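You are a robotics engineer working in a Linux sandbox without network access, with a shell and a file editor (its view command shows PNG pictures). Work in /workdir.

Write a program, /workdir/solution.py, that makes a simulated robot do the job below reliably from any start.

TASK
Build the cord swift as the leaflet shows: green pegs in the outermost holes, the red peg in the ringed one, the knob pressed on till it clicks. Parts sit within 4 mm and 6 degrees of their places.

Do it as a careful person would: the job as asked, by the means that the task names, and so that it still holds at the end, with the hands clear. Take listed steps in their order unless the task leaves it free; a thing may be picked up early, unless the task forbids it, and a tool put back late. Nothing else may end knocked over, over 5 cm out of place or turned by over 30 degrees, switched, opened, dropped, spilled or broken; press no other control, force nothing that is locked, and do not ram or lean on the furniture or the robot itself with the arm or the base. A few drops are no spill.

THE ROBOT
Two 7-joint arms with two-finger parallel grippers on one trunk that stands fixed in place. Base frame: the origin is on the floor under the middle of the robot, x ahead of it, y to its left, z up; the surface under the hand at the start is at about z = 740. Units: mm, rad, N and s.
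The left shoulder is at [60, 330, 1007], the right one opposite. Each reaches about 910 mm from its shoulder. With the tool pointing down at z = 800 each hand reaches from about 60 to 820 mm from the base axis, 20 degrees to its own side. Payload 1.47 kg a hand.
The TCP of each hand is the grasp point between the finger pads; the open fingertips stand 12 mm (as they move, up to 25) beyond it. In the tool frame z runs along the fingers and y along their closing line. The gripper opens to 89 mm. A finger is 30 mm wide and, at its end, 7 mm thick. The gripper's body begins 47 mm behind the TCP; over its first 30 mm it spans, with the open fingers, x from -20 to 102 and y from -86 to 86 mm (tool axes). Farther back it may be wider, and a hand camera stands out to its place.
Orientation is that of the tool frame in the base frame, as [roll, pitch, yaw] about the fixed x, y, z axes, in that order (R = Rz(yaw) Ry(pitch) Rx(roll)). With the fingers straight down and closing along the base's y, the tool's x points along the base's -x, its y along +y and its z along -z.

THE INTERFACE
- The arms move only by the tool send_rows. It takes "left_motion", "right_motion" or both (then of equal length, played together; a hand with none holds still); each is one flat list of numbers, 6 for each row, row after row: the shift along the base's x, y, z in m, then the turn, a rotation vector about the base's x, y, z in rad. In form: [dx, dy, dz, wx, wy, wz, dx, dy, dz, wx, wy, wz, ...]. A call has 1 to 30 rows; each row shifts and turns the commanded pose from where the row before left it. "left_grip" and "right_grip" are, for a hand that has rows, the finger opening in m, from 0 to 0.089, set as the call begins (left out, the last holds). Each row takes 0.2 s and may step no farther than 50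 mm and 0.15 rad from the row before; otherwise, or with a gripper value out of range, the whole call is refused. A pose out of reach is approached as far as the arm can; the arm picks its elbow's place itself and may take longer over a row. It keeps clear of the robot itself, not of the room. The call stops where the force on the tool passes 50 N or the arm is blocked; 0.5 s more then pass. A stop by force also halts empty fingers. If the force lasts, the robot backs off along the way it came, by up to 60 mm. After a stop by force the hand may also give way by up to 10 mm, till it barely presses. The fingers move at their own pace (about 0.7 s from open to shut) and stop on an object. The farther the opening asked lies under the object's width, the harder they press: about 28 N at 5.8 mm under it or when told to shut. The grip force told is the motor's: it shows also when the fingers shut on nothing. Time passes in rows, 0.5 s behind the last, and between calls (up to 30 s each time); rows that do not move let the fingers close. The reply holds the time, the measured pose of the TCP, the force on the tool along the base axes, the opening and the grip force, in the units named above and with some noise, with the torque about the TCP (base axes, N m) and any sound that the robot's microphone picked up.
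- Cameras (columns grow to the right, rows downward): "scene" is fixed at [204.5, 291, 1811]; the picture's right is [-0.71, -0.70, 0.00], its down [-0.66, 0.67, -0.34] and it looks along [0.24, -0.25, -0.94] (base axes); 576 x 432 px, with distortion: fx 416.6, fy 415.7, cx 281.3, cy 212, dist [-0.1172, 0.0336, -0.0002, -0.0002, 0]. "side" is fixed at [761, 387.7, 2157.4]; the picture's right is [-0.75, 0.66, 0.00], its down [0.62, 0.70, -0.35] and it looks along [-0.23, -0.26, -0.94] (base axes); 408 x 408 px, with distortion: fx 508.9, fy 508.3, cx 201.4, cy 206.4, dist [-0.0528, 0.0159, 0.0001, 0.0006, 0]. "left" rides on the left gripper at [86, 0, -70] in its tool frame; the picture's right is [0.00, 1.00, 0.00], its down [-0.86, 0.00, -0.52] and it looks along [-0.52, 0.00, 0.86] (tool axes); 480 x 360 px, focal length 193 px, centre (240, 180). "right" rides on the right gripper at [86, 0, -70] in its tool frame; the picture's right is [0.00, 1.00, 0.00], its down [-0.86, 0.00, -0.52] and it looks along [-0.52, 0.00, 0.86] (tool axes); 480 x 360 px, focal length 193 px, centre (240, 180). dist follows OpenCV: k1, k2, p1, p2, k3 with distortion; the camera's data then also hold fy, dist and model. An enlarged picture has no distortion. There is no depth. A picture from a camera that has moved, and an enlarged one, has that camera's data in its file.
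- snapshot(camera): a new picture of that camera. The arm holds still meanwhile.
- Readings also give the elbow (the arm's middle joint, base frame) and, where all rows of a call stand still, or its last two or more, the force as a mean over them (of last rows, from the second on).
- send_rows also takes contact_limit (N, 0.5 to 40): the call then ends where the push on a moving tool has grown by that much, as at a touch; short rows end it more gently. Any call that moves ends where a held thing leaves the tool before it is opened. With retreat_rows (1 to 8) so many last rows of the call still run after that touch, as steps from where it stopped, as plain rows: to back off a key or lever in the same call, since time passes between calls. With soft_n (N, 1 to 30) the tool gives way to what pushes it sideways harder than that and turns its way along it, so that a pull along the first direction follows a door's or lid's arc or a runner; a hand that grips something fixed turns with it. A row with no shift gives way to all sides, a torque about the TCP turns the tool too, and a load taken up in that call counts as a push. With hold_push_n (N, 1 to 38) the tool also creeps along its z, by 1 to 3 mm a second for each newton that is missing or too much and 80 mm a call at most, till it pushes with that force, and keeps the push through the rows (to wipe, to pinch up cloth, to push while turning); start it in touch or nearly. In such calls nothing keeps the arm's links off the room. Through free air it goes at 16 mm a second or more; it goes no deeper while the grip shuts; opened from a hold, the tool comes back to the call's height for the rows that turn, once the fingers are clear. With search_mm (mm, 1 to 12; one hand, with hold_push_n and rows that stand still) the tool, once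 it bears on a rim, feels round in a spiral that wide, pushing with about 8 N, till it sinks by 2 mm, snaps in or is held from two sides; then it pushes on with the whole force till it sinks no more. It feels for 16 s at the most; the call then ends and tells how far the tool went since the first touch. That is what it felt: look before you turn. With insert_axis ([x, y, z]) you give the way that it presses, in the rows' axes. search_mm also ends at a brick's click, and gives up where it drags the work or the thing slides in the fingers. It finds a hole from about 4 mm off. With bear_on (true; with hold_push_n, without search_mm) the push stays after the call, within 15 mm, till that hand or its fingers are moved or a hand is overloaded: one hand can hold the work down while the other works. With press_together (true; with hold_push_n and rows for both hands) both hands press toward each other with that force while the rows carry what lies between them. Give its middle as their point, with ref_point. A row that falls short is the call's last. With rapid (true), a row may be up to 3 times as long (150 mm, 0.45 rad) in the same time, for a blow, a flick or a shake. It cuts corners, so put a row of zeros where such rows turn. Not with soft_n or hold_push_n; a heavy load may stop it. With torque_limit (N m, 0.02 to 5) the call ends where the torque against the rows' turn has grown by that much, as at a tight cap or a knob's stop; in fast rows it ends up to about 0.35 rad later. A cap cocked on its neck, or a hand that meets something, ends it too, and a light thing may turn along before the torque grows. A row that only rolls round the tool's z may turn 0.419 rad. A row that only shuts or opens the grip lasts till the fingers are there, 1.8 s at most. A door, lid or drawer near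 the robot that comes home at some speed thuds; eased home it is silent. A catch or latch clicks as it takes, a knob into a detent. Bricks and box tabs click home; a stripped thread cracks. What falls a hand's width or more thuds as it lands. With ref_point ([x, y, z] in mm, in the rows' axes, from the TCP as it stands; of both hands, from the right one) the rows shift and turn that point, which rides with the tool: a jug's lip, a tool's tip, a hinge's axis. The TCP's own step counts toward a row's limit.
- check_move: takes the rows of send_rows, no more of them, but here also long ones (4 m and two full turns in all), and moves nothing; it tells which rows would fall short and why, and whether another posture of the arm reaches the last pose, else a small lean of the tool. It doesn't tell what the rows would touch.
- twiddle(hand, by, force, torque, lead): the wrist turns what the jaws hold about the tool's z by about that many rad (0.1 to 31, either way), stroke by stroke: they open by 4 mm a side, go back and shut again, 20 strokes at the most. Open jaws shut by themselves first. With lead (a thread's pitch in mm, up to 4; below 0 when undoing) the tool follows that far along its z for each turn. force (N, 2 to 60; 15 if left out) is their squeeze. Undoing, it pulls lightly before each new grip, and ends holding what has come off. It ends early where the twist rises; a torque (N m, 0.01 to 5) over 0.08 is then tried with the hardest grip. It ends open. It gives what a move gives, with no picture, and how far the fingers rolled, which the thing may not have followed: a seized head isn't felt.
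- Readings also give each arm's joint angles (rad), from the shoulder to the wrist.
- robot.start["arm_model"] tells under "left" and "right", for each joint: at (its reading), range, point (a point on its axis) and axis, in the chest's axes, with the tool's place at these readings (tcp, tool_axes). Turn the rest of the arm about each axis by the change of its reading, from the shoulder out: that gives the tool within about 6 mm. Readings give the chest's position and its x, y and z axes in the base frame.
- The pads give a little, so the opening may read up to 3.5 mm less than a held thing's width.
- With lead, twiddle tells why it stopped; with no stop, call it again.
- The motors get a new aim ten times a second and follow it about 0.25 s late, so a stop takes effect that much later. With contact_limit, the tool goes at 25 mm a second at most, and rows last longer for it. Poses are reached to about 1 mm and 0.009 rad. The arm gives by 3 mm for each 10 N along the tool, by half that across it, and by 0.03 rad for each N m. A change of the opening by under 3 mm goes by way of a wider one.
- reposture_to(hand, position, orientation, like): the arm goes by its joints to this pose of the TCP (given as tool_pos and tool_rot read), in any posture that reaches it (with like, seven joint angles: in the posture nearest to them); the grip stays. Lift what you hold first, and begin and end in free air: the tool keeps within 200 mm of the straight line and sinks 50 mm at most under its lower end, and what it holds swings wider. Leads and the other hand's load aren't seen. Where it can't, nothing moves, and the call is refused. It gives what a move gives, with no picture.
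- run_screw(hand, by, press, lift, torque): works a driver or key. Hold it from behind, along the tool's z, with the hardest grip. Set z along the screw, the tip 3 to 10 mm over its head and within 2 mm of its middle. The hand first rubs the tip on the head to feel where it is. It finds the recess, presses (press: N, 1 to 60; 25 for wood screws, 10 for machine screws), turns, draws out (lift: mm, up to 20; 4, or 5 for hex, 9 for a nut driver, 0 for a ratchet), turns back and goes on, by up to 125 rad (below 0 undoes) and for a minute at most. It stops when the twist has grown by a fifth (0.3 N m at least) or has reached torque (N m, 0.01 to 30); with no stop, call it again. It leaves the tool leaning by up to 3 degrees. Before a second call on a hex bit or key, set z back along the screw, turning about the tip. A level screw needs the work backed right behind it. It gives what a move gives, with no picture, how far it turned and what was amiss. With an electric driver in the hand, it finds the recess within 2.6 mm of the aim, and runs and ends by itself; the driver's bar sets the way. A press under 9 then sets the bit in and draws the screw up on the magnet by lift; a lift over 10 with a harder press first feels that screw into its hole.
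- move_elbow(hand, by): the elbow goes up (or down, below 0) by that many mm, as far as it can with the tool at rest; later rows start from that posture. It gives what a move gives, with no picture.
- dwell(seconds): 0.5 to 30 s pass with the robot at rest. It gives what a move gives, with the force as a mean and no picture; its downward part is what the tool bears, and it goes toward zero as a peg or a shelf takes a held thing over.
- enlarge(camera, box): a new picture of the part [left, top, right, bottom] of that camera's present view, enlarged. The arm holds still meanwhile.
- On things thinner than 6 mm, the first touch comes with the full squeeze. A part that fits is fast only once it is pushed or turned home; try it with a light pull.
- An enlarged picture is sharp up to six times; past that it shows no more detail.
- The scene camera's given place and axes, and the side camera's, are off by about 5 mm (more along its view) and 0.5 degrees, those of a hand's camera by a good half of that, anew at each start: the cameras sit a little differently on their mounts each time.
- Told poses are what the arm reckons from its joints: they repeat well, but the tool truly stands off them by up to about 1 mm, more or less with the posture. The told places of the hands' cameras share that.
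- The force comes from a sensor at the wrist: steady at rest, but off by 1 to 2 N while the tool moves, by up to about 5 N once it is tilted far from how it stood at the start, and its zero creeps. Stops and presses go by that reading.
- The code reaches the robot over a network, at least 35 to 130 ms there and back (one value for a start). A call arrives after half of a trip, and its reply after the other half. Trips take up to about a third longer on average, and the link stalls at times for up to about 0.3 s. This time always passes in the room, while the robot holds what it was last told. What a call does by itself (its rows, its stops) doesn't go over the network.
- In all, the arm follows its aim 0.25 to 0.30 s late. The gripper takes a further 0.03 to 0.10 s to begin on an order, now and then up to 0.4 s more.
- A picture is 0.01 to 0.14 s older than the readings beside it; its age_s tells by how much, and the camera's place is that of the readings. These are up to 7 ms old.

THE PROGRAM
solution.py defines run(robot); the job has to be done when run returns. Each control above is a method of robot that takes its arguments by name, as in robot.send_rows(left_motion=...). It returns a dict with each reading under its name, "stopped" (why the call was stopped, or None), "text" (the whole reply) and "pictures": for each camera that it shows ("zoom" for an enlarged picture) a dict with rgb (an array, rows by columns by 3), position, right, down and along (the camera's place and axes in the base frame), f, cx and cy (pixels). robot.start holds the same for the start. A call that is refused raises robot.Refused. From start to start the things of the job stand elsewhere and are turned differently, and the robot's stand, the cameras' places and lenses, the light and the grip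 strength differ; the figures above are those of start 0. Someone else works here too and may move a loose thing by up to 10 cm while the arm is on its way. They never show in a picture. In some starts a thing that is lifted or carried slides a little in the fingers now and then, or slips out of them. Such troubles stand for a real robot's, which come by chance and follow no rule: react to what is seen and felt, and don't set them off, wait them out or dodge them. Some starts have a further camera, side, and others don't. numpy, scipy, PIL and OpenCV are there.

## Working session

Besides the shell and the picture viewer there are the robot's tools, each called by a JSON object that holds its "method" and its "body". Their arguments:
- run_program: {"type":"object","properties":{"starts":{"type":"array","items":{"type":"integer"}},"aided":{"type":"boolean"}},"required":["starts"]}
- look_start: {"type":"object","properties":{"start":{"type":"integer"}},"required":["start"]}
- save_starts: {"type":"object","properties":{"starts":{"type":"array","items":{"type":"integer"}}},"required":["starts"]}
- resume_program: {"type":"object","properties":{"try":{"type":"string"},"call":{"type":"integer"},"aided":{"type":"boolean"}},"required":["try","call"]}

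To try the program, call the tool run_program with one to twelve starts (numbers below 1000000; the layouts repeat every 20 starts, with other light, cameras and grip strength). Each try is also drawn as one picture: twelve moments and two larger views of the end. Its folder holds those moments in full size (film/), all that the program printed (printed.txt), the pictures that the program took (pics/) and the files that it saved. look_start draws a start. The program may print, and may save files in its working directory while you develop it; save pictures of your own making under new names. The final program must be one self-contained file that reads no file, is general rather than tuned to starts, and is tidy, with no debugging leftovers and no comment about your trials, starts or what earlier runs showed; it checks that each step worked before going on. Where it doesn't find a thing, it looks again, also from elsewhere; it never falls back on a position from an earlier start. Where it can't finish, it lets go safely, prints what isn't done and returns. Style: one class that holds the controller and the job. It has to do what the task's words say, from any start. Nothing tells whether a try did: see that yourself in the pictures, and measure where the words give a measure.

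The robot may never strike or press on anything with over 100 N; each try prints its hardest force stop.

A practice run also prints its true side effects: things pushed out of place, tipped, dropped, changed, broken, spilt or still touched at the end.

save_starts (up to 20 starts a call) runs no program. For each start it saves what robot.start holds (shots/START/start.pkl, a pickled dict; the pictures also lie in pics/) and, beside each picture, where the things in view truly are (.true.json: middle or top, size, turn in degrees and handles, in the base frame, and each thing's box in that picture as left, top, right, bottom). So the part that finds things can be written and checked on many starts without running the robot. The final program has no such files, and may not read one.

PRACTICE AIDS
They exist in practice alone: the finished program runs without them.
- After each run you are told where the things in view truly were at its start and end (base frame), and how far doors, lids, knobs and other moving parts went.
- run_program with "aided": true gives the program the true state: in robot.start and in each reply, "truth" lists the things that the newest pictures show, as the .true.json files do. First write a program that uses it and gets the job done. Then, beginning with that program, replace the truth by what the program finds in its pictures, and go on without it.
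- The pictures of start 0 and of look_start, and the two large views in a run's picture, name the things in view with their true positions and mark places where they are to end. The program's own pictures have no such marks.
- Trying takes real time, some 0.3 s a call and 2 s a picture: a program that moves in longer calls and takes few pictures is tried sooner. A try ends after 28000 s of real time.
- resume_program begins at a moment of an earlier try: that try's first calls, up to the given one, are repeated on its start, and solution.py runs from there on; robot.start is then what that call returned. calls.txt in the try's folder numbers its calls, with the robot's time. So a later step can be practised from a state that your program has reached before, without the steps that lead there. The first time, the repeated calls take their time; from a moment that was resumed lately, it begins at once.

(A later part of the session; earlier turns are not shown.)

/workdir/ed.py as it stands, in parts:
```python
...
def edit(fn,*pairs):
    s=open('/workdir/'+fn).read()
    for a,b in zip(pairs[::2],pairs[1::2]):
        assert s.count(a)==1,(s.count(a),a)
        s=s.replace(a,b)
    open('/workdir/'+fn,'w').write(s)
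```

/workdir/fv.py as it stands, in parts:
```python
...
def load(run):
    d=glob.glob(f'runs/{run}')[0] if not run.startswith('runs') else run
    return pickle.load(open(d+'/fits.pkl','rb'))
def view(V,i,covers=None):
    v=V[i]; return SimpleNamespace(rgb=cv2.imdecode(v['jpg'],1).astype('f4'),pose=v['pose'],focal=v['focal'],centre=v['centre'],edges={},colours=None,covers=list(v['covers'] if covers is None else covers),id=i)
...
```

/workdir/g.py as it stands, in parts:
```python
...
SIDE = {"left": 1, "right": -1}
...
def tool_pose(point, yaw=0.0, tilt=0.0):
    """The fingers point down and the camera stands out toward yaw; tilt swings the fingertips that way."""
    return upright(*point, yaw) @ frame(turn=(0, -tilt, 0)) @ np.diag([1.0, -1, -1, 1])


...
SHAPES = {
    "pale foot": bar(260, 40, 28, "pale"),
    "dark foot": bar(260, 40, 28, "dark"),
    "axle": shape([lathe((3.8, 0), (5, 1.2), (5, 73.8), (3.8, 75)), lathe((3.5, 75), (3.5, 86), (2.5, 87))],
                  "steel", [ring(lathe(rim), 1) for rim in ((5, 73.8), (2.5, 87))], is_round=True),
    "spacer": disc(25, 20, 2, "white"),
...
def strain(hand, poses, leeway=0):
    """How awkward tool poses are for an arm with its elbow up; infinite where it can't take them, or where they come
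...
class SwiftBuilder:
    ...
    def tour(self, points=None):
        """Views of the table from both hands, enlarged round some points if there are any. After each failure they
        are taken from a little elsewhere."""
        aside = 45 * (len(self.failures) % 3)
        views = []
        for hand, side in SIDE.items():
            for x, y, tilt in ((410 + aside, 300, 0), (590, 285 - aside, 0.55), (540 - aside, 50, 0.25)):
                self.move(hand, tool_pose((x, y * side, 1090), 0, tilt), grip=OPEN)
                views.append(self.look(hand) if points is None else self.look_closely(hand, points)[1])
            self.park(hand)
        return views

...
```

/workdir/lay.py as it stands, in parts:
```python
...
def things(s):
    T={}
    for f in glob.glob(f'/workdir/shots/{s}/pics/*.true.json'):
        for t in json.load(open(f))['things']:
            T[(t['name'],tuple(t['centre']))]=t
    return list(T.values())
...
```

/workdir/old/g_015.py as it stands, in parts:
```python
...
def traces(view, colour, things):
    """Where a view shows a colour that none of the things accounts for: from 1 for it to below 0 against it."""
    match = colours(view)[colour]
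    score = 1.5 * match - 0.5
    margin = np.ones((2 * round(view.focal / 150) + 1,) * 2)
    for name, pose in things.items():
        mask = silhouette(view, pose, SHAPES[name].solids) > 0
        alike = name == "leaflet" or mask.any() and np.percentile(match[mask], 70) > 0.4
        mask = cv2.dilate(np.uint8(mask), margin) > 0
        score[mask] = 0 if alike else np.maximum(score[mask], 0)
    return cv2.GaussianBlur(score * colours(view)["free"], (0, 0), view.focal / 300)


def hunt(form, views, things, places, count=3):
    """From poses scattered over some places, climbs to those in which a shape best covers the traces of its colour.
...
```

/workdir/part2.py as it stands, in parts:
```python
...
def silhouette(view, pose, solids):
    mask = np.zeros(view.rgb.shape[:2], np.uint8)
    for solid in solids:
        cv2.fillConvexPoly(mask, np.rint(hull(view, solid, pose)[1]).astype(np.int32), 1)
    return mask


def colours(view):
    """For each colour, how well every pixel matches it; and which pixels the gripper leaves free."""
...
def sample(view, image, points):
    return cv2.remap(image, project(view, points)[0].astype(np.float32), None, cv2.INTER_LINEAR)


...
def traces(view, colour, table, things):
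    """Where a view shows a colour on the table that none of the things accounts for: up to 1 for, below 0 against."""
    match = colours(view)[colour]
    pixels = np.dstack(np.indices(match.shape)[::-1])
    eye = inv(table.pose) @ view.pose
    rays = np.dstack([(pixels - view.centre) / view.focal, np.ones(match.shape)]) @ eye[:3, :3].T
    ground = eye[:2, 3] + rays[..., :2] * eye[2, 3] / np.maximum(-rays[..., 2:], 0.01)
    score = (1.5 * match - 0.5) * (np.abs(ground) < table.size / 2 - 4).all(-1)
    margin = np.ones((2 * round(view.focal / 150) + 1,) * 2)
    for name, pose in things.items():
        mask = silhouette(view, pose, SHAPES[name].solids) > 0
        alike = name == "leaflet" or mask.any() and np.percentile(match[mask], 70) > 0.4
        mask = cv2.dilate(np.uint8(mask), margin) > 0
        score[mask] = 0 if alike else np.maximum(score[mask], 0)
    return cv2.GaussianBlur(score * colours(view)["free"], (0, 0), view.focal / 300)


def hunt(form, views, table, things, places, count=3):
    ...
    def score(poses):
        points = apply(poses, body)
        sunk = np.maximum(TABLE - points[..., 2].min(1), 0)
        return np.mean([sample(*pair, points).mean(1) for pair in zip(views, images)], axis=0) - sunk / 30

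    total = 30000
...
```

```bash
cd /workdir && cat dev.py mk.sh lg.sh fv.py q5.py t5.py
```

```text
# ======================= DEV =======================
import pickle, time, traceback
INJECT={}   # name -> probability
#INJECT#
np.set_printoptions(precision=2, suppress=True, linewidth=220)
LOG=open('log.txt','w'); FITS=[]; VIEWS=[]; SNAPS=[]
def log(*a): print(*a,file=LOG,flush=True)
NAMES={'pale swift foot':'pale foot','dark swift foot':'dark foot','pale swift arm':'pale arm','dark swift arm':'dark arm','white spacer':'spacer','brass collar':'collar','steel axle':'axle','yellow ball knob':'knob','short red peg':'red peg','peg block':'block','long green peg':'green'}
_fit=fit_outline
def fit_outline(form,pose,basis,sigma,views,covers,*a,**k):
    t=time.process_time(); r=_fit(form,pose,basis,sigma,views,covers,*a,**k); Q,q=r[:2]
    name=next((n for n,f in SHAPES.items() if f is form),'other')
    D=inv(basis)@Q@inv(pose)@basis
    log(f'    fit#{len(FITS)} {name} q={q:.2f} d={D[:3,3].round(1)} r={np.degrees(Rotation.from_matrix(D[:3,:3]).as_rotvec()).round(1)} mid={(Q@form.middle)[:3,3].round(1)} yaw={np.degrees(heading(Q)):.1f} lean={np.degrees(lean(Q)):.0f}')
    FITS.append(dict(name=name,form=form if name=='other' else None,pose=pose,basis=basis,sigma=sigma,views=[(v.id,list(v.covers)) for v in views],covers=covers,out=Q,share=q))
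    return r
_hunt=hunt
def hunt(form,*a,**k):
    r=_hunt(form,*a,**k); log('    hunt',[((p@form.middle)[:3,3].round().tolist(),round(np.degrees(lean(p))),round(float(s),2)) for p,s in r]); return r
class Spy:
    def __init__(s,robot): s.r=robot; s.n=0; s.start=robot.start; s.Refused=robot.Refused; s.truth=None
    def __getattr__(s,name):
        def call(**k):
            r=getattr(s.r,name)(**k); s.n+=1
            if 'truth' in r: s.truth=r['truth']
            extra=[l for l in r['text'].split('\n') if l and not l.startswith(('clock','left','right','chest','truth','stopped in','picture','camera'))] if name not in('snapshot','enlarge') else []
            if extra: log('    TEXT',s.n,extra)
            return r
        return call
class Dev(SwiftBuilder):
    rng=None; doom=None; dropped=Counter()
    def st(s,h): return f"#{s.robot.n} t={s.state['clock']} {h[0]} p={s.tool(h)[:3,3]} F={np.array(s.state[h+'_ft_force'])} w={s.width(h)}"
    def truths(s,n,near=None):
        for t in s.robot.truth or []:
            if NAMES.get(t['name'],'?') in n and (n[0]!='g' or (t['tilt']>8 if near is None else norm(np.array(t['centre'][:2])-near)<30)): log('    truth',t['name'],t['centre'],t['yaw'],t['tilt'],t['foot_top_z'])
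    def look(s,h,part=None):
        v=super().look(h,part); v.id=len(VIEWS)
        VIEWS.append(dict(jpg=cv2.imencode('.png',v.rgb.astype('u1'))[1],pose=v.pose,focal=v.focal,centre=v.centre,covers=list(v.covers),call=s.robot.n,truth=s.robot.truth,hand=h))
        n=getattr(s,'now',None)
        if n and part is None: s.truths(n,s.tool(h)[:2,3])
        return v
    def send(s,h,path,grip=None,**k):
        if s.held and s.doom is not None and 'contact_limit' not in k and len(path)>1:
            if s.doom<len(path):
                cut=int(s.doom)+1; s.doom=None; s.dropped[s.held.name]+=1; held,s.held=s.held,None; super().send(h,path[:cut])
                log('INJECT drop',held.name,s.st(h)); super().send(h,[s.tool(h)]*2,held.opening); super().send(h,[raised(s.tool(h),2)]*2); s.held=None
                raise RuntimeError(f'the {held.name} has slipped (injected)')
            s.doom-=len(path)
        try: ok=super().send(h,path,grip,**k)
        except RuntimeError: log('  ',s.st(h),s.state['stopped']); raise
        e=s.tool(h)-path[-1]; el=np.array(s.state[h+'_elbow'])-SHOULDER[h]; b=bearing(h,s.tool(h))
        side=-el[0]*np.sin(b)+el[1]*np.cos(b)
        if 'hold_push_n' in k or not ok or grip==0 or abs(side)>150 or (k and len(path)>2 and s.held) or (s.held and len(path) in(3,10) and np.allclose(path[-1],path[0],atol=3)): log('  ',s.st(h),k or '',f'e={e[:3,3]}','' if ok else 'STOP '+str(s.state['stopped']).replace('stopped in ','').replace('the force on the tool changed by as much as','')[:(70 if 'contact_limit' not in k else 6)],f'ELBOW {side:.0f} {s.state[h+"_elbow"]}' if abs(side)>150 else '')
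        return ok
    def mind_elbow(s,h):
        n=s.robot.n; e=s.state[h+'_elbow']; t=s.state['clock']; T=s.tool(h); super().mind_elbow(h)
        if s.robot.n>n: log('    elbow',h[0],T[:3,3].round(),round(tool_yaw(T)-bearing(h,T),1),e,'->',s.state[h+'_elbow'],round(s.state['clock']-t,1),(s.tool(h)-T)[:3,3],s.state['stopped'])
    def grab(s,n,g):
        s.now=n; T=s.pose[n]@g.take
        log('TAKE',n,s.st(g.hand),f'cost {g.cost:.1f} tilt {np.arcsin(T[2,0]):.2f} yaw {tool_yaw(T):.2f} open {g.opening} at {g.take[:3,3].round()}')
        r=super().grab(n,g)
        s.rng=s.rng or np.random.default_rng(int(abs(s.mount['left'][0,3])*1e6))
        p=INJECT.get(n.rstrip(' 1234'),0)
        s.doom=s.rng.uniform(1,22) if r and not s.dropped[n] and s.rng.random()<p else None
        return r
    def leave(s,*a,**k):
        log('LEAVE',s.held.name,f'#{s.robot.n}',a[1:]); return super().leave(*a,**k)
    def survey(s,*a,**k):
        s.now=None; log('SURVEY',f'#{s.robot.n}'); r=super().survey(*a,**k); log('  missing',[n for n in SHAPES if n not in s.pose])
        SNAPS.append(dict(tag='survey',table=s.table,pose=dict(s.pose),built=list(s.built),site=s.site,view=len(VIEWS),call=s.robot.n)); return r
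    def search(s,n,views):
        log('SEARCH',n,f'#{s.robot.n} snap {len(SNAPS)}'); SNAPS.append(dict(tag=n,table=s.table,pose=dict(s.pose),built=list(s.built),site=s.site,view=len(VIEWS),views=[v.id for v in views],call=s.robot.n))
        super().search(n,views); s.truths(n)
        if n in s.pose: Q=s.pose[n]; log('  FOUND',n,(Q@SHAPES[n].middle)[:3,3],Q[:3,2],round(np.degrees(lean(Q))))
        else: log('  NOTFOUND',n)
    def advance(s,n):
        try: return super().advance(n)
        except RuntimeError as e: log('TROUBLE',repr(e),f'#{s.robot.n}'); raise
def run(robot):
    B=Dev(Spy(robot)); t=time.time()
    try: B.run()
    except Exception: log(traceback.format_exc()); print(traceback.format_exc()[-300:])
    finally:
        log('END',len(B.built),round(time.time()-t),round(time.process_time()),B.state['clock'])
        for t in B.robot.truth or []: log('  final',t['name'],t['centre'],t['yaw'],t['tilt'],t['foot_top_z'])
        pickle.dump((VIEWS,FITS,SNAPS),open('fits.pkl','wb'))
cd /workdir; cat part1.py part2.py part3.py part4.py > g.py; cat g.py dev.py | sed "s/^#INJECT#/$1/" > solution.py
# lg.sh RUN START from-pattern [lines]
awk -v p="$3" 'index($0,p){f=1} f' runs/$1_start$2/log.txt | head -${4:-30} | sed "s/{.contact_limit.: \([0-9.]*\)}/L\1/; s/{.hold_push_n.*}/PUSH/; s/(right hand)://; s/(left hand)://; s/  */ /g; s/\[ /[/g; s/ t=[0-9.]*//; s/ w=/ w/; s/ r=\[[^]]*\] STOP/ STOP/" | cut -c1-${5:-140}
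# view fits: python fv.py RUN idx...
import sys,pickle,glob,numpy as np,cv2
from types import SimpleNamespace
import g as G, off
def load(run):
    d=glob.glob(f'runs/{run}')[0] if not run.startswith('runs') else run
    return pickle.load(open(d+'/fits.pkl','rb'))
def view(V,i,covers=None):
    v=V[i]; return SimpleNamespace(rgb=cv2.imdecode(v['jpg'],1).astype('f4'),pose=v['pose'],focal=v['focal'],centre=v['centre'],edges={},colours=None,covers=list(v['covers'] if covers is None else covers),id=i)
if __name__=='__main__':
    V,F,S=load(sys.argv[1]); T=[]
    for k in map(int,sys.argv[2:]):
        f=F[k]
        for i,c in f['views'][:6 if len(sys.argv)==3 else 2]:
            v=view(V,i,c); im=off.draw(G,v,[(f['form'] or G.SHAPES[f['name']],f['out'],f['covers'])],k=2)
            cv2.putText(im,f"{k} {f['name']} {f['share']:.2f}",(5,25),0,.8,(0,255,255),2); T.append(cv2.resize(im,(480,360),interpolation=cv2.INTER_AREA))
    off.sheet(T,min(len(T),4 if len(T)>6 else 2 if len(T)<5 else 3))
# replay a search offline: python q5.py RUN SNAP
import fv,sys,numpy as np,g as G,off,time,cv2
from g import *
np.set_printoptions(precision=2,suppress=True,linewidth=200)
V,F,S=fv.load(sys.argv[1]); s=S[int(sys.argv[2])]; n=s['tag']; form=SHAPES[n]
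vs=[fv.view(V,i) for i in s['views']]; things={k:p for k,p in s['pose'].items() if k!=n}
t=time.time(); r=hunt(form,vs,s['table'],things,spots(s['table'],15,[0])[:,:3,3]); print(time.time()-t,[((p@form.middle)[:3,3].round().tolist(),round(np.degrees(lean(p))),round(float(q),2)) for p,q in r])
T=[]
for v in vs:
    tr=traces(v,form.colour,s['table'],things); im=v.rgb[:,:,::-1]*.6; im[...,2]+=100*tr.clip(0,1); im[...,0]+=160*(tr==0); T.append(im.clip(0,255).astype('u1'))
off.sheet(T,3)
# planner dry run
import g as G,time
from g import *; from off import *
COL={'pale':(120,190,230),'dark':(40,60,110),'white':(200,200,200),'green':(0,160,0),'red':(0,0,255),'yellow':(0,200,255),'wood':(100,150,180),'steel':(90,90,90)}
def P(p): return np.c_[200-p[:,1]*.3,330-p[:,0]*.3].round().astype('i4')
def show(im,poses,fill=True):
    for n,T in sorted(poses.items(),key=lambda t:t[1][2,3]):
        q=cv2.convexHull(P(apply(T,np.vstack(SHAPES[n].solids))))
        cv2.fillPoly(im,[q],COL[SHAPES[n].colour]) if fill else cv2.polylines(im,[q],True,(255,0,255) if fill is False else (255,0,0))
class Dry(SwiftBuilder):
    def tool(s,h): return s.T[h].copy()
    def width(s,h): return s.W[h]
    def send(s,h,path,grip=None,**k): s.T[h]=path[-1]; s.W[h]=grip or s.W[h]; return True
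    def move(s,h,goal,step=35,grip=None): s.send(h,[goal],grip)
    def upthrust(s,h): return 0
    def grip(s,h,w): s.W[h]=w or s.w
    def fit(s,n,p,*a): return p,1
    def track(s,*a): return 1
    def look_at_load(s,*a): return []
    def look_closely(s,*a): return []
    def grab(s,n,g):
        s.w=SHAPES[n].size[1]; s.out+=f" {n[0]}{n.split()[-1][:2]}:{g.hand[0]}{g.cost:.0f}/t{lean(s.pose[n]@g.take@np.diag([1,-1,-1,1])):.2f}".replace('0.','.').replace('/t.00',''); return super().grab(n,g)
    def shift(s,n,spot):
        s.out+=' MOVE'; super().shift(n,spot)
        if n!='pale foot': show(s.im,{n:spot},0)
def make(s):
    B=Dry.__new__(Dry); B.T={h:tool_pose(PARK[h]) for h in SIDE}; B.W={h:40 for h in SIDE}; B.out=''
    SwiftBuilder.__init__(B,SimpleNamespace(start={})); B.table,B.pose=pickle.load(open(f'v/scene{s}.pkl','rb'))
    B.im=im=np.full((290,400,3),255,'u1'); x,y=B.table.size/2
    cv2.polylines(im,[cv2.convexHull(P(apply(B.table.pose,box((-x,x),(-y,y),(0,)))))],True,(0,0,0)); show(im,B.pose); cv2.putText(im,str(s),(5,20),0,.7,(0,0,0),2)
    return B
if __name__=='__main__':
  for s in map(int,sys.argv[1:]):
    t0=time.time(); B=make(s); t1=0
    try:
        B.choose_site(); t1=time.time()-t0
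        while B.to_do(): B.advance(B.to_do()[0])
    except RuntimeError as e: B.out+=' FAIL '+str(e)
    if B.site is not None: show(B.im,B.goals(B.site),False)
    print(s,round(t1),round(time.time()-t0),B.out,flush=True); cv2.imwrite(f'v/p{s}.png',B.im)
```

```bash
cd /workdir && sed -n 270,376p part4.py; cat ed.py off.py | head -80
```

```text
        for pose, score in patches(evidence, form.size, form.is_round, 2):
            if score > 0.3:
                pose, share = self.fit(name, pose, views, 3)
                if score * share**2 > best:
                    best, self.pose[name] = score * share**2, pose

    def turn_toward(self, name, views, colour, x, height):
        """Turns a thing's frame end for end if the colour shows at -x rather than at x."""
        ends = [self.pose[name] @ upright(yaw=yaw) for yaw in (0, np.pi)]
        patch = box(np.arange(x - 12, x + 13, 3), np.arange(-12, 13, 3), (height,))
        self.pose[name] = max(ends, key=lambda pose: sum(
            sample(view, colours(view)[colour], apply(pose, patch)[None]).sum() for view in views))

    def search(self, name, views):
        """Finds a part that may lie anyhow: it follows up the likeliest leads in enlarged views."""
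        form = SHAPES[name]
        guesses = [self.pose.pop(name)] if name in self.pose else []
        if self.built and STEPS[name].support in self.built:
            guesses.append(self.goals(self.site)[name])
        leads = hunt(form, views, self.table, self.pose, spots(self.table, 15, [0])[:, :3, 3])
        leads += [(pose, self.fit(name, pose, views, 3, 3)[1] - 0.3) for pose in guesses]
        for lead, score in sorted(leads, key=lambda lead: -lead[1]):
            if score < 0.05:
                break
            middle, reach = (lead @ form.middle)[:3, 3], form.size.max() / 2 + 15
            close = self.tour(middle + box((-reach, reach), (-reach, reach), (0,)))
            found = hunt(form, close, self.table, self.pose, np.array([[*middle[:2], TABLE]]), 1)
            poses = [other for pose, score in found if score > 0.1 for other in lookalikes(form, levelled(form, pose))]
            poses += [pose for pose in guesses if norm((pose - lead)[:2, 3]) < reach]
            pose, share = max((self.fit(name, pose, close, 3, 3) for pose in poses), default=(lead, 0),
                              key=lambda fit: fit[1] + 0.02 * fit[0][2, 2])
            if share > 0.5:
                self.pose[name] = self.settled(name, pose, close)
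                if name == "dark arm":
                    self.turn_toward(name, close, "red", 80, 20)
                return

    def settled(self, name, pose, views):
        """A fitted pose made exact, if the part rests flat on the table."""
        form = SHAPES[name]
        pose = levelled(form, pose) if on_side(form, pose) else pose
        base = stance(form, pose)
        flat = upright(*base[:2, 3], TABLE, heading(base)) @ inv(base) @ pose
        if np.abs(apply(flat, form.corners) - apply(pose, form.corners)).max() < 4:
            return self.fit(name, flat, views, 2)[0]
        return pose

    # ------------------------------------------------------------ planning

    def obstacles(self, poses, without=None):
        """The table's top, the walls behind it and to its left, the counter to its right, and the things."""
        x, y = self.table.size / 2
        room = [box((-2000, 2000), (-2000, 2000), (-1, 0)), box((x + 20, 2000), (-2000, 2000), (0, 2000)),
                box((-2000, 2000), (y + 3, 2000), (0, 2000)), box((-2000, 2000), (-2000, -y - 10), (0, 345))]
        return np.array([obstacle(box_faces(solid), self.table.pose) for solid in room]
                        + [obstacle(SHAPES[name].faces, pose) for name, pose in poses.items() if name != without])

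    def goals(self, site):
        """Where every part is to be, going by the parts that are on already."""
        goals = {"site": site}
        for name, step in STEPS.items():
            goals[name] = self.pose[name] if name in self.built else goals[step.support] @ step.place
        del goals["site"]
        return goals

    def choose_grasp(self, name, scene, goal):
        """The best hand, opening and tool poses on the part for taking it from the scene and leaving it at the goal."""
        form, obstacles = SHAPES[name], self.obstacles(scene, without=name)
        poses, costs = grasps(name, on_side(form, scene[name]))
        best = None
        for slack, penalty in ((13, 0), (6, 4)):
            opening = round(form.size[1]) + slack
            taking = grasp_costs(scene[name] @ poses, opening, obstacles, self.failures)
            leaving = np.full(taking.shape, np.inf)
            kinds = np.isfinite(taking).any((0, 2))
            leaving[:, kinds] = grasp_costs(goal @ poses[kinds], opening, obstacles, self.failures)
            total = taking.min(2) + leaving.min(2) + costs + penalty
            i, kind = np.unravel_index(np.argmin(total), total.shape)
            if total[i, kind] < (best.cost if best else np.inf):
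                best = SimpleNamespace(hand=list(SIDE)[i], opening=opening, cost=total[i, kind],
                                       take=poses[kind, taking[i, kind].argmin()],
                                       leave=poses[kind, leaving[i, kind].argmin()])
            if best and best.cost < 14:
                break
        return best

    def elbow_room(self, name, poses, goals):
        """How far a loose part at these poses lies from all that is built before its turn."""
        planes = [obstacle(SHAPES[part].faces, goal) for part, goal in before(name, goals).items()]
        return clearances(plan(name, poses), planes).min(-1) if planes else np.full(poses.shape[:-2], np.inf)

    def on_table(self, points):
        """How far inside the table's edges each set of points stays."""
        return (self.table.size / 2 - np.abs(apply(inv(self.table.pose), points)[..., :2])).min((-1, -2))

    def loose(self):
        return [name for name in STEPS if name not in self.built and name not in IN_BLOCK and name in self.pose]

    def choose_site(self):
        """The place to build at which the fewest parts are in the way and every step is in easy reach."""
        foot = self.pose["pale foot"]
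        sites = np.vstack([[upright(*foot[:2, 3], TABLE, heading(foot))],
                           spots(self.table, 20, np.arange(0, np.pi, np.pi / 12))])
        local = self.goals(upright())
        holes = apply(sites, np.array([local[name][:3, 3] for name in GREEN_PEGS]))
        spans = {hand: norm((sites[:, :3, 3] - SHOULDER[hand])[:, :2], axis=-1) for hand in SIDE}
        peg_hand = min(SIDE, key=lambda hand: norm(self.pose["block"][:3, 3] - SHOULDER[hand]))
import sys
def edit(fn,*pairs):
    s=open('/workdir/'+fn).read()
    for a,b in zip(pairs[::2],pairs[1::2]):
        assert s.count(a)==1,(s.count(a),a)
        s=s.replace(a,b)
    open('/workdir/'+fn,'w').write(s)
# offline helpers: load survey views with calibration
import pickle,glob,sys,numpy as np,cv2
from types import SimpleNamespace
from scipy.spatial.transform import Rotation
from lay import things
def told(p):
    T=np.eye(4); R=np.c_[p['right'],p['down'],p['along']]; T[:3,:3]=Rotation.from_matrix(R).as_matrix(); T[:3,3]=p['position']; return T
def tool(st,h):
    T=np.eye(4);T[:3,3]=st[h+'_tool_pos']; T[:3,:3]=Rotation.from_euler('xyz',st[h+'_tool_rot']).as_matrix(); return T
def mkview(G,e,fix=np.eye(4)):
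    p=e['pic']; T=tool(e['state'],e['hand'])
    return SimpleNamespace(rgb=p['rgb'].astype('f4'),pose=told(p)@fix,focal=p['f'],centre=np.array([p['cx'],p['cy']])-.5,edges={},colours=None,covers=[(T,G.gripper_solids(e['state'][e['hand']+'_width']))],tool=T)
def calib(G,E):
    V=[mkview(G,e) for e in E]; T=V[0].tool
    for v in V: v.covers=[]
    B=T@G.frame((86,0,-70))@G.frame(turn=(0,-.8,0))@G.frame((0,0,100))
    Q=T
    for sg in ([4,4,5,1e-4,1e-4,1e-4],[1,1,1,.005,.005,.005]):
        Q,q=G.fit_outline(G.open_fingers(),Q,B,sg,V,[(T,[G.box((-20,20),(s*36,s*64),(-60,-20)) for s in(1,-1)])])
    C=V[0].pose
    return G.inv(C)@T@G.inv(Q)@C,q
def logs(s): return pickle.load(open((glob.glob(f'runs/008_start{s}/log.pkl')+glob.glob(f'runs/010_start{s}/log.pkl'))[0],'rb'))
def survey(G,s):
    L=logs(s)
    try: F=pickle.load(open(f'v/fix{s}.pkl','rb'))
    except Exception:
        F={}
        for h in('left','right'):
            F[h],q=calib(G,[e for e in L if e['hand']==h and e['tag'][0]=='f']); print(s,h,round(q,2),F[h][:3,3].round(1))
        pickle.dump(F,open(f'v/fix{s}.pkl','wb'))
    return [mkview(G,e,F[e['hand']]) for e in L if e['tag'][0]=='s']
NAMES={'pale swift foot':'pale foot','dark swift foot':'dark foot','pale swift arm':'pale arm','dark swift arm':'dark arm','white spacer':'spacer','brass collar':'collar','steel axle':'axle','yellow ball knob':'knob','short red peg':'red peg','peg block':'block','cord swift leaflet':'leaflet'}
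def truth(G,s):
    out={};k=0
    for t in sorted(things(s),key=lambda t:t.get('centre',[0])[0]):
        if t['name']=='long green peg': k+=1; n=f'green peg {k}'
        elif t['name'] in NAMES: n=NAMES[t['name']]
        else: continue
        out[n]=G.upright(*t['centre'][:2],t['foot_top_z'][0],np.radians(t['yaw']+(90 if n=='leaflet' else 0)))
    return out
def draw(G,view,items,k=2,gamma=.7,covers=[]):
    im=cv2.resize((255*(view.rgb[:,:,::-1]/255)**gamma).astype('u1'),None,fx=k,fy=k,interpolation=cv2.INTER_CUBIC)
    for form,pose,*c in items:
        P,n,rim=G.outline(view,form,pose,c[0] if c else covers)
        for u in G.project(view,P)[0]:
            cv2.circle(im,tuple(np.round(((u+.5)*k-.5)*8).astype(int)),7,(255,0,255),-1,cv2.LINE_AA,3)
    return im
def sheet(t,n,fn='v/a.png',size=None):
    if size: t=[cv2.resize(x,size,interpolation=cv2.INTER_AREA) for x in t]
    t=list(t)+[np.zeros_like(t[0])]*(-len(t)%n)
    cv2.imwrite(fn,np.vstack([np.hstack(t[i:i+n]) for i in range(0,len(t),n)]))
```

```bash
cd /workdir && cat > /tmp/e.py <<'EOF'
from ed import edit
edit('part2.py',
'''    """Where a view shows a colour on the table that none of the things accounts for: up to 1 for, below 0 against."""
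''','''    """Two layers: where a view shows a colour on the table that none of the things accounts for (up to 1 for, below 0
    against), and where it can tell at all."""
''',
'''    score = (1.5 * match - 0.5) * (np.abs(ground) < table.size / 2 - 4).all(-1)
    margin = np.ones((2 * round(view.focal / 150) + 1,) * 2)
    for name, pose in things.items():
        mask = silhouette(view, pose, SHAPES[name].solids) > 0
        alike = name == "leaflet" or mask.any() and np.percentile(match[mask], 70) > 0.4
        mask = cv2.dilate(np.uint8(mask), margin) > 0
        score[mask] = 0 if alike else np.maximum(score[mask], 0)
    return cv2.GaussianBlur(score * colours(view)["free"], (0, 0), view.focal / 300)
''','''    score = 1.5 * match - 0.5
    telling = colours(view)["free"] * (np.abs(ground) < table.size / 2 - 8).all(-1)
    for name, pose in things.items():
        mask = silhouette(view, pose, SHAPES[name].solids) > 0
        alike = mask.any() and np.percentile(match[mask], 70) > 0.4
        margin = round(view.focal / (40 if alike and name == "leaflet" else 150))
        mask = cv2.dilate(np.uint8(mask), np.ones((2 * margin + 1,) * 2)) > 0
        score[mask] = np.maximum(score[mask], 0)
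        telling[mask] *= not (alike or name == "leaflet")
    return cv2.GaussianBlur(np.dstack([score * telling, telling]), (0, 0), view.focal / 300)
''',
'''        return np.mean([sample(*pair, points).mean(1) for pair in zip(views, images)], axis=0) - sunk / 30
''','''        votes, voters = sum(sample(*pair, points).mean(1) for pair in zip(views, images)).T
        return votes / (voters + 1.5) - sunk / 30
''')
edit('part4.py',
'''((410 + aside, 300, 0), (590, 285 - aside, 0.55), (540 - aside, 50, 0.25)):''',
'''((420 + aside, 300, 0.1), (590, 285 - aside, 0.55), (620, 40 + aside, 0.65), (520, 50, 0.2)):''')
EOF
python /tmp/e.py; sh mk.sh; sed -i 's/tr=traces(v,form.colour,s\[.table.\],things);/tr,tl=traces(v,form.colour,s["table"],things).transpose(2,0,1);/; s/160\*(tr==0)/160*(tl<.5)/' q5.py
python - <<'EOF'
import g as G,fv,numpy as np
from g import *
for h in SIDE:
  for a in (0,45,90):
    print(h,[round(float(strain(h,tool_pose((x,y*SIDE[h],1090),0,t))),1) for x,y,t in ((420+a,300,.1),(590,285-a,.55),(620,40+a,.65),(520,50,.2))])
V,F,S=fv.load('015_start12'); print([(i,s['tag']) for i,s in enumerate(S)])
EOF
OMP_NUM_THREADS=1 python q5.py 015_start12 1
```

```text
left [0.0, 0.0, 0.2, 0.1]
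left [0.0, 0.0, 0.1, 0.1]
left [0.0, 0.0, 0.2, 0.1]
right [0.0, 0.0, 0.2, 0.1]
right [0.0, 0.0, 0.1, 0.1]
right [0.0, 0.0, 0.2, 0.1]
[(0, 'survey'), (1, 'axle')]
1.150371789932251 [([886.0, -296.0, 750.0], 92, 0.38), ([496.0, 41.0, 773.0], 115, 0.26), ([771.0, 430.0, 799.0], 34, 0.24)]
```

```bash
cd /workdir && sh mk.sh "INJECT={'axle':.5,'green peg':.35,'red peg':.5}" && grep -n "^INJECT" solution.py
```

```text
1371:INJECT={}   # name -> probability
1372:INJECT={'axle':.5,'green peg':.35,'red peg':.5}
```

{"method": "run_program", "body": {"starts": [0,1,2,3,4,5,7,9,10,11], "aided": true}}

```text
start 0: the program ran to its end; ended at 787 s after 461 calls; force stops 0; side effects: none; picture: runs/016_start0/film.png
truly, at the start (base frame, mm): pale swift foot middle [485.0, 78.0, 754.0], turned 155.0 degrees; dark swift foot middle [437.0, 223.0, 754.0], turned -11.0 degrees; white spacer middle [296.0, 41.0, 750.0], turned 30.0 degrees; pale swift arm middle [566.0, 397.0, 750.0], turned -33.0 degrees; dark swift arm middle [435.0, -177.0, 750.0], turned 11.0 degrees; long green peg middle [450.0, -278.0, 803.0], turned -95.0 degrees; long green peg middle [498.0, -282.0, 803.0], turned -95.0 degrees; long green peg middle [593.0, -290.0, 803.0], turned -95.0 degrees; long green peg middle [641.0, -294.0, 803.0], turned -95.0 degrees; short red peg middle [545.0, -286.0, 778.0], turned -95.0 degrees; brass collar middle [254.0, -352.0, 745.0], turned -178.0 degrees; steel axle middle [689.0, -298.0, 792.0], turned -95.0 degrees; yellow ball knob middle [387.0, -375.0, 754.0], turned 74.0 degrees; cord swift leaflet middle [759.0, 49.0, 873.0], turned -89.0 degrees; peg block middle [569.0, -288.0, 754.0], turned -5.0 degrees
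truly, at the end (base frame, mm): pale swift foot middle [437.0, 71.0, 754.0], turned 150.0 degrees; dark swift foot middle [437.0, 71.0, 754.0], turned -120.0 degrees; white spacer middle [437.0, 70.0, 778.0], turned 43.0 degrees; pale swift arm middle [437.0, 69.0, 798.0], turned -30.0 degrees; dark swift arm middle [437.0, 70.0, 798.0], turned 60.0 degrees; long green peg middle [575.0, -11.0, 849.0], turned -139.0 degrees; long green peg middle [298.0, 150.0, 849.0], turned -92.0 degrees; long green peg middle [517.0, 208.0, 849.0], turned -33.0 degrees; long green peg middle [357.0, -69.0, 849.0], turned -58.0 degrees; short red peg middle [477.0, 139.0, 824.0], turned -137.0 degrees; brass collar middle [436.0, 69.0, 813.0], turned 147.0 degrees; steel axle middle [437.0, 70.0, 787.0], turned -43.0 degrees; yellow ball knob middle [436.0, 68.0, 833.0], turned 110.0 degrees; peg block middle [568.0, -288.0, 754.0], turned -5.0 degrees
Trouble: the fingers met something over the collar
Trouble: the green peg 1 has slipped (injected)
The swift is built.

start 1: the simulator could not run this start; take another

start 2: the program ran to its end; ended at 807 s after 488 calls; force stops 0; side effects: none; picture: runs/016_start2/film.png
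truly, at the start (base frame, mm): pale swift foot middle [651.0, 76.0, 754.0], turned -82.0 degrees; dark swift foot middle [651.0, 543.0, 754.0], turned -1.0 degrees; white spacer middle [612.0, 347.0, 750.0], turned -174.0 degrees; pale swift arm middle [656.0, 452.0, 750.0], turned 10.0 degrees; dark swift arm middle [749.0, 59.0, 750.0], turned -89.0 degrees; long green peg middle [490.0, -205.0, 803.0], turned -109.0 degrees; long green peg middle [536.0, -220.0, 803.0], turned -109.0 degrees; long green peg middle [627.0, -251.0, 803.0], turned -109.0 degrees; long green peg middle [672.0, -266.0, 803.0], turned -109.0 degrees; short red peg middle [581.0, -235.0, 778.0], turned -109.0 degrees; brass collar middle [619.0, -116.0, 745.0], turned -100.0 degrees; steel axle middle [717.0, -281.0, 792.0], turned -109.0 degrees; yellow ball knob middle [552.0, -11.0, 754.0], turned 12.0 degrees; peg block middle [604.0, -243.0, 754.0], turned -19.0 degrees
truly, at the end (base frame, mm): pale swift foot middle [575.0, 37.0, 754.0], turned 60.0 degrees; dark swift foot middle [575.0, 38.0, 754.0], turned -30.0 degrees; white spacer middle [574.0, 38.0, 778.0], turned 160.0 degrees; pale swift arm middle [575.0, 38.0, 798.0], turned -120.0 degrees; dark swift arm middle [575.0, 37.0, 798.0], turned -30.0 degrees; long green peg middle [496.0, -101.0, 849.0], turned -63.0 degrees; long green peg middle [654.0, 177.0, 849.0], turned 145.0 degrees; long green peg middle [714.0, -42.0, 849.0], turned -63.0 degrees; long green peg middle [436.0, 117.0, 849.0], turned -86.0 degrees; short red peg middle [644.0, -2.0, 824.0], turned -62.0 degrees; brass collar middle [574.0, 37.0, 813.0], turned -87.0 degrees; steel axle middle [575.0, 38.0, 787.0], turned -64.0 degrees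; yellow ball knob middle [574.0, 38.0, 833.0], turned -6.0 degrees; peg block middle [604.0, -243.0, 754.0], turned -19.0 degrees
Trouble: the green peg 2 has slipped (injected)
Trouble: the green peg 4 has slipped (injected)
The swift is built.

start 3: the program ran to its end; ended at 1088 s after 659 calls; force stops 0; side effects: none; picture: runs/016_start3/film.png
truly, at the start (base frame, mm): pale swift foot middle [652.0, 164.0, 754.0], turned 3.0 degrees; dark swift foot middle [657.0, 269.0, 754.0], turned -3.0 degrees; white spacer middle [487.0, 69.0, 750.0], turned -28.0 degrees; pale swift arm middle [705.0, 440.0, 750.0], turned -177.0 degrees; dark swift arm middle [678.0, -163.0, 750.0], turned -4.0 degrees; long green peg middle [506.0, -243.0, 803.0], turned -89.0 degrees; long green peg middle [554.0, -242.0, 803.0], turned -89.0 degrees; long green peg middle [650.0, -241.0, 803.0], turned -89.0 degrees; long green peg middle [698.0, -241.0, 803.0], turned -89.0 degrees; short red peg middle [602.0, -242.0, 778.0], turned -89.0 degrees; brass collar middle [796.0, 52.0, 745.0], turned -25.0 degrees; steel axle middle [746.0, -240.0, 792.0], turned -89.0 degrees; yellow ball knob middle [533.0, -383.0, 754.0], turned -172.0 degrees; peg block middle [626.0, -241.0, 754.0], turned 1.0 degrees
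truly, at the end (base frame, mm): pale swift foot middle [575.0, 28.0, 754.0], turned 45.0 degrees; dark swift foot middle [576.0, 28.0, 754.0], turned -45.0 degrees; white spacer middle [576.0, 28.0, 778.0], turned -5.0 degrees; pale swift arm middle [577.0, 28.0, 798.0], turned -135.0 degrees; dark swift arm middle [577.0, 27.0, 798.0], turned -45.0 degrees; long green peg middle [690.0, 141.0, 849.0], turned 26.0 degrees; long green peg middle [464.0, -86.0, 849.0], turned -61.0 degrees; long green peg middle [691.0, -85.0, 849.0], turned -76.0 degrees; long green peg middle [464.0, 140.0, 849.0], turned 49.0 degrees; short red peg middle [634.0, -29.0, 824.0], turned -58.0 degrees; brass collar middle [577.0, 28.0, 813.0], turned 22.0 degrees; steel axle middle [577.0, 28.0, 787.0], turned -58.0 degrees; yellow ball knob middle [578.0, 28.0, 833.0], turned -131.0 degrees; peg block middle [626.0, -242.0, 754.0], turned 0.0 degrees
Trouble: the green peg 2 has slipped (injected)
Trouble: the green peg 4 has slipped (injected)
Trouble: the red peg has slipped (injected)
Trouble: the red peg was not found
The swift is built.

start 4: the simulator could not run this start; take another

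start 5: the program did not end by itself; ended at 394 s after 257 calls; force stops 0; side effects: none; picture: runs/016_start5/film.png
truly, at the start (base frame, mm): pale swift foot middle [502.0, -105.0, 754.0], turned -82.0 degrees; dark swift foot middle [487.0, 215.0, 754.0], turned 5.0 degrees; white spacer middle [654.0, 62.0, 750.0], turned 74.0 degrees; pale swift arm middle [481.0, 316.0, 750.0], turned 171.0 degrees; dark swift arm middle [535.0, -306.0, 750.0], turned -3.0 degrees; long green peg middle [445.0, -407.0, 803.0], turned -82.0 degrees; long green peg middle [492.0, -400.0, 803.0], turned -82.0 degrees; long green peg middle [587.0, -387.0, 803.0], turned -82.0 degrees; long green peg middle [635.0, -381.0, 803.0], turned -82.0 degrees; short red peg middle [540.0, -394.0, 778.0], turned -82.0 degrees; brass collar middle [608.0, -93.0, 745.0], turned 17.0 degrees; steel axle middle [683.0, -374.0, 792.0], turned -82.0 degrees; yellow ball knob middle [414.0, -79.0, 754.0], turned 7.0 degrees; peg block middle [564.0, -391.0, 754.0], turned 8.0 degrees
truly, at the end (base frame, mm): pale swift foot middle [521.0, 10.0, 754.0], turned -14.0 degrees; dark swift foot middle [521.0, 10.0, 754.0], turned -105.0 degrees; white spacer middle [521.0, 10.0, 778.0], turned 116.0 degrees; pale swift arm middle [522.0, 9.0, 798.0], turned 165.0 degrees; dark swift arm middle [535.0, -306.0, 750.0], turned -3.0 degrees; long green peg middle [445.0, -407.0, 803.0], turned -82.0 degrees; long green peg middle [492.0, -400.0, 803.0], turned -82.0 degrees; long green peg middle [587.0, -387.0, 803.0], turned -82.0 degrees; long green peg middle [635.0, -381.0, 803.0], turned -82.0 degrees; short red peg middle [540.0, -394.0, 778.0], turned -82.0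 degrees; brass collar middle [608.0, -93.0, 745.0], turned 17.0 degrees; steel axle middle [521.0, 10.0, 787.0], turned -60.0 degrees; yellow ball knob middle [414.0, -79.0, 754.0], turned 7.0 degrees; peg block middle [564.0, -391.0, 754.0], turned 8.0 degrees; cord swift leaflet middle [852.0, -112.0, 873.0], turned -89.0 degrees
Trouble: the pale arm has slipped out of the fingers
Trouble: the pale arm has slipped out of the fingers

start 7: the program ran to its end; ended at 909 s after 538 calls; force stops 0; side effects: none; picture: runs/016_start7/film.png
truly, at the start (base frame, mm): pale swift foot middle [613.0, 0.0, 754.0], turned 66.0 degrees; dark swift foot middle [501.0, 221.0, 754.0], turned -1.0 degrees; white spacer middle [486.0, -149.0, 750.0], turned -80.0 degrees; pale swift arm middle [568.0, 334.0, 750.0], turned 170.0 degrees; dark swift arm middle [679.0, -262.0, 750.0], turned 8.0 degrees; long green peg middle [514.0, -367.0, 803.0], turned -115.0 degrees; long green peg middle [558.0, -388.0, 803.0], turned -115.0 degrees; long green peg middle [644.0, -429.0, 803.0], turned -115.0 degrees; long green peg middle [688.0, -450.0, 803.0], turned -115.0 degrees; short red peg middle [601.0, -408.0, 778.0], turned -115.0 degrees; brass collar middle [492.0, 23.0, 745.0], turned 40.0 degrees; steel axle middle [731.0, -470.0, 792.0], turned -115.0 degrees; yellow ball knob middle [406.0, 85.0, 754.0], turned 83.0 degrees; peg block middle [623.0, -419.0, 754.0], turned -25.0 degrees; cord swift leaflet middle [850.0, 52.0, 873.0], turned -97.0 degrees
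truly, at the end (base frame, mm): pale swift foot middle [518.0, -127.0, 754.0], turned 60.0 degrees; dark swift foot middle [518.0, -127.0, 754.0], turned -30.0 degrees; white spacer middle [519.0, -126.0, 778.0], turned -34.0 degrees; pale swift arm middle [520.0, -127.0, 798.0], turned 61.0 degrees; dark swift arm middle [520.0, -127.0, 798.0], turned -29.0 degrees; long green peg middle [442.0, -266.0, 849.0], turned -79.0 degrees; long green peg middle [597.0, 13.0, 849.0], turned -51.0 degrees; long green peg middle [660.0, -204.0, 849.0], turned -86.0 degrees; long green peg middle [380.0, -49.0, 849.0], turned -90.0 degrees; short red peg middle [590.0, -165.0, 824.0], turned -118.0 degrees; brass collar middle [520.0, -126.0, 813.0], turned 64.0 degrees; steel axle middle [519.0, -127.0, 787.0], turned -53.0 degrees; yellow ball knob middle [521.0, -126.0, 833.0], turned 63.0 degrees; peg block middle [623.0, -419.0, 754.0], turned -25.0 degrees
Trouble: the green peg 1 has slipped (injected)
Trouble: the green peg 3 has slipped (injected)
Trouble: the green peg 4 has slipped (injected)
The swift is built.

start 9: the simulator could not run this start; take another

start 10: the simulator could not run this start; take another

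start 11: the program ran to its end; ended at 1457 s after 907 calls; force stops 0; side effects: none; picture: runs/016_start11/film.png
truly, at the start (base frame, mm): pale swift foot middle [567.0, 178.0, 754.0], turned 173.0 degrees; dark swift foot middle [612.0, 301.0, 754.0], turned 2.0 degrees; white spacer middle [581.0, 28.0, 750.0], turned 69.0 degrees; pale swift arm middle [577.0, 395.0, 750.0], turned 4.0 degrees; dark swift arm middle [658.0, -130.0, 750.0], turned -21.0 degrees; long green peg middle [468.0, -314.0, 803.0], turned -76.0 degrees; long green peg middle [514.0, -303.0, 803.0], turned -76.0 degrees; long green peg middle [608.0, -279.0, 803.0], turned -76.0 degrees; long green peg middle [654.0, -267.0, 803.0], turned -76.0 degrees; short red peg middle [561.0, -291.0, 778.0], turned -76.0 degrees; brass collar middle [486.0, 19.0, 745.0], turned 143.0 degrees; steel axle middle [701.0, -256.0, 792.0], turned -76.0 degrees; yellow ball knob middle [697.0, 11.0, 754.0], turned 36.0 degrees; peg block middle [584.0, -285.0, 754.0], turned 14.0 degrees; cord swift leaflet middle [916.0, 180.0, 873.0], turned -90.0 degrees
truly, at the end (base frame, mm): pale swift foot middle [530.0, 52.0, 754.0], turned -134.0 degrees; dark swift foot middle [530.0, 52.0, 754.0], turned -44.0 degrees; white spacer middle [531.0, 52.0, 778.0], turned 87.0 degrees; pale swift arm middle [531.0, 53.0, 798.0], turned 46.0 degrees; dark swift arm middle [530.0, 53.0, 798.0], turned -44.0 degrees; long green peg middle [403.0, 214.0, 747.0], turned -1.0 degrees; long green peg middle [419.0, -62.0, 849.0], turned -54.0 degrees; long green peg middle [645.0, -59.0, 849.0], turned -67.0 degrees; long green peg middle [416.0, 165.0, 849.0], turned 66.0 degrees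; short red peg middle [588.0, -3.0, 824.0], turned -12.0 degrees; brass collar middle [531.0, 53.0, 813.0], turned 111.0 degrees; steel axle middle [531.0, 52.0, 787.0], turned 124.0 degrees; yellow ball knob middle [531.0, 53.0, 833.0], turned 15.0 degrees; peg block middle [583.0, -284.0, 754.0], turned 15.0 degrees
Trouble: the axle has slipped (injected)
Trouble: the green peg 1 has slipped out of the fingers
Trouble: the green peg 1 has not stayed where it was put
Trouble: the green peg 1 was not found
Trouble: the green peg 1 was not found
Trouble: the green peg 1 was not found
Not put on: green peg 1.
```

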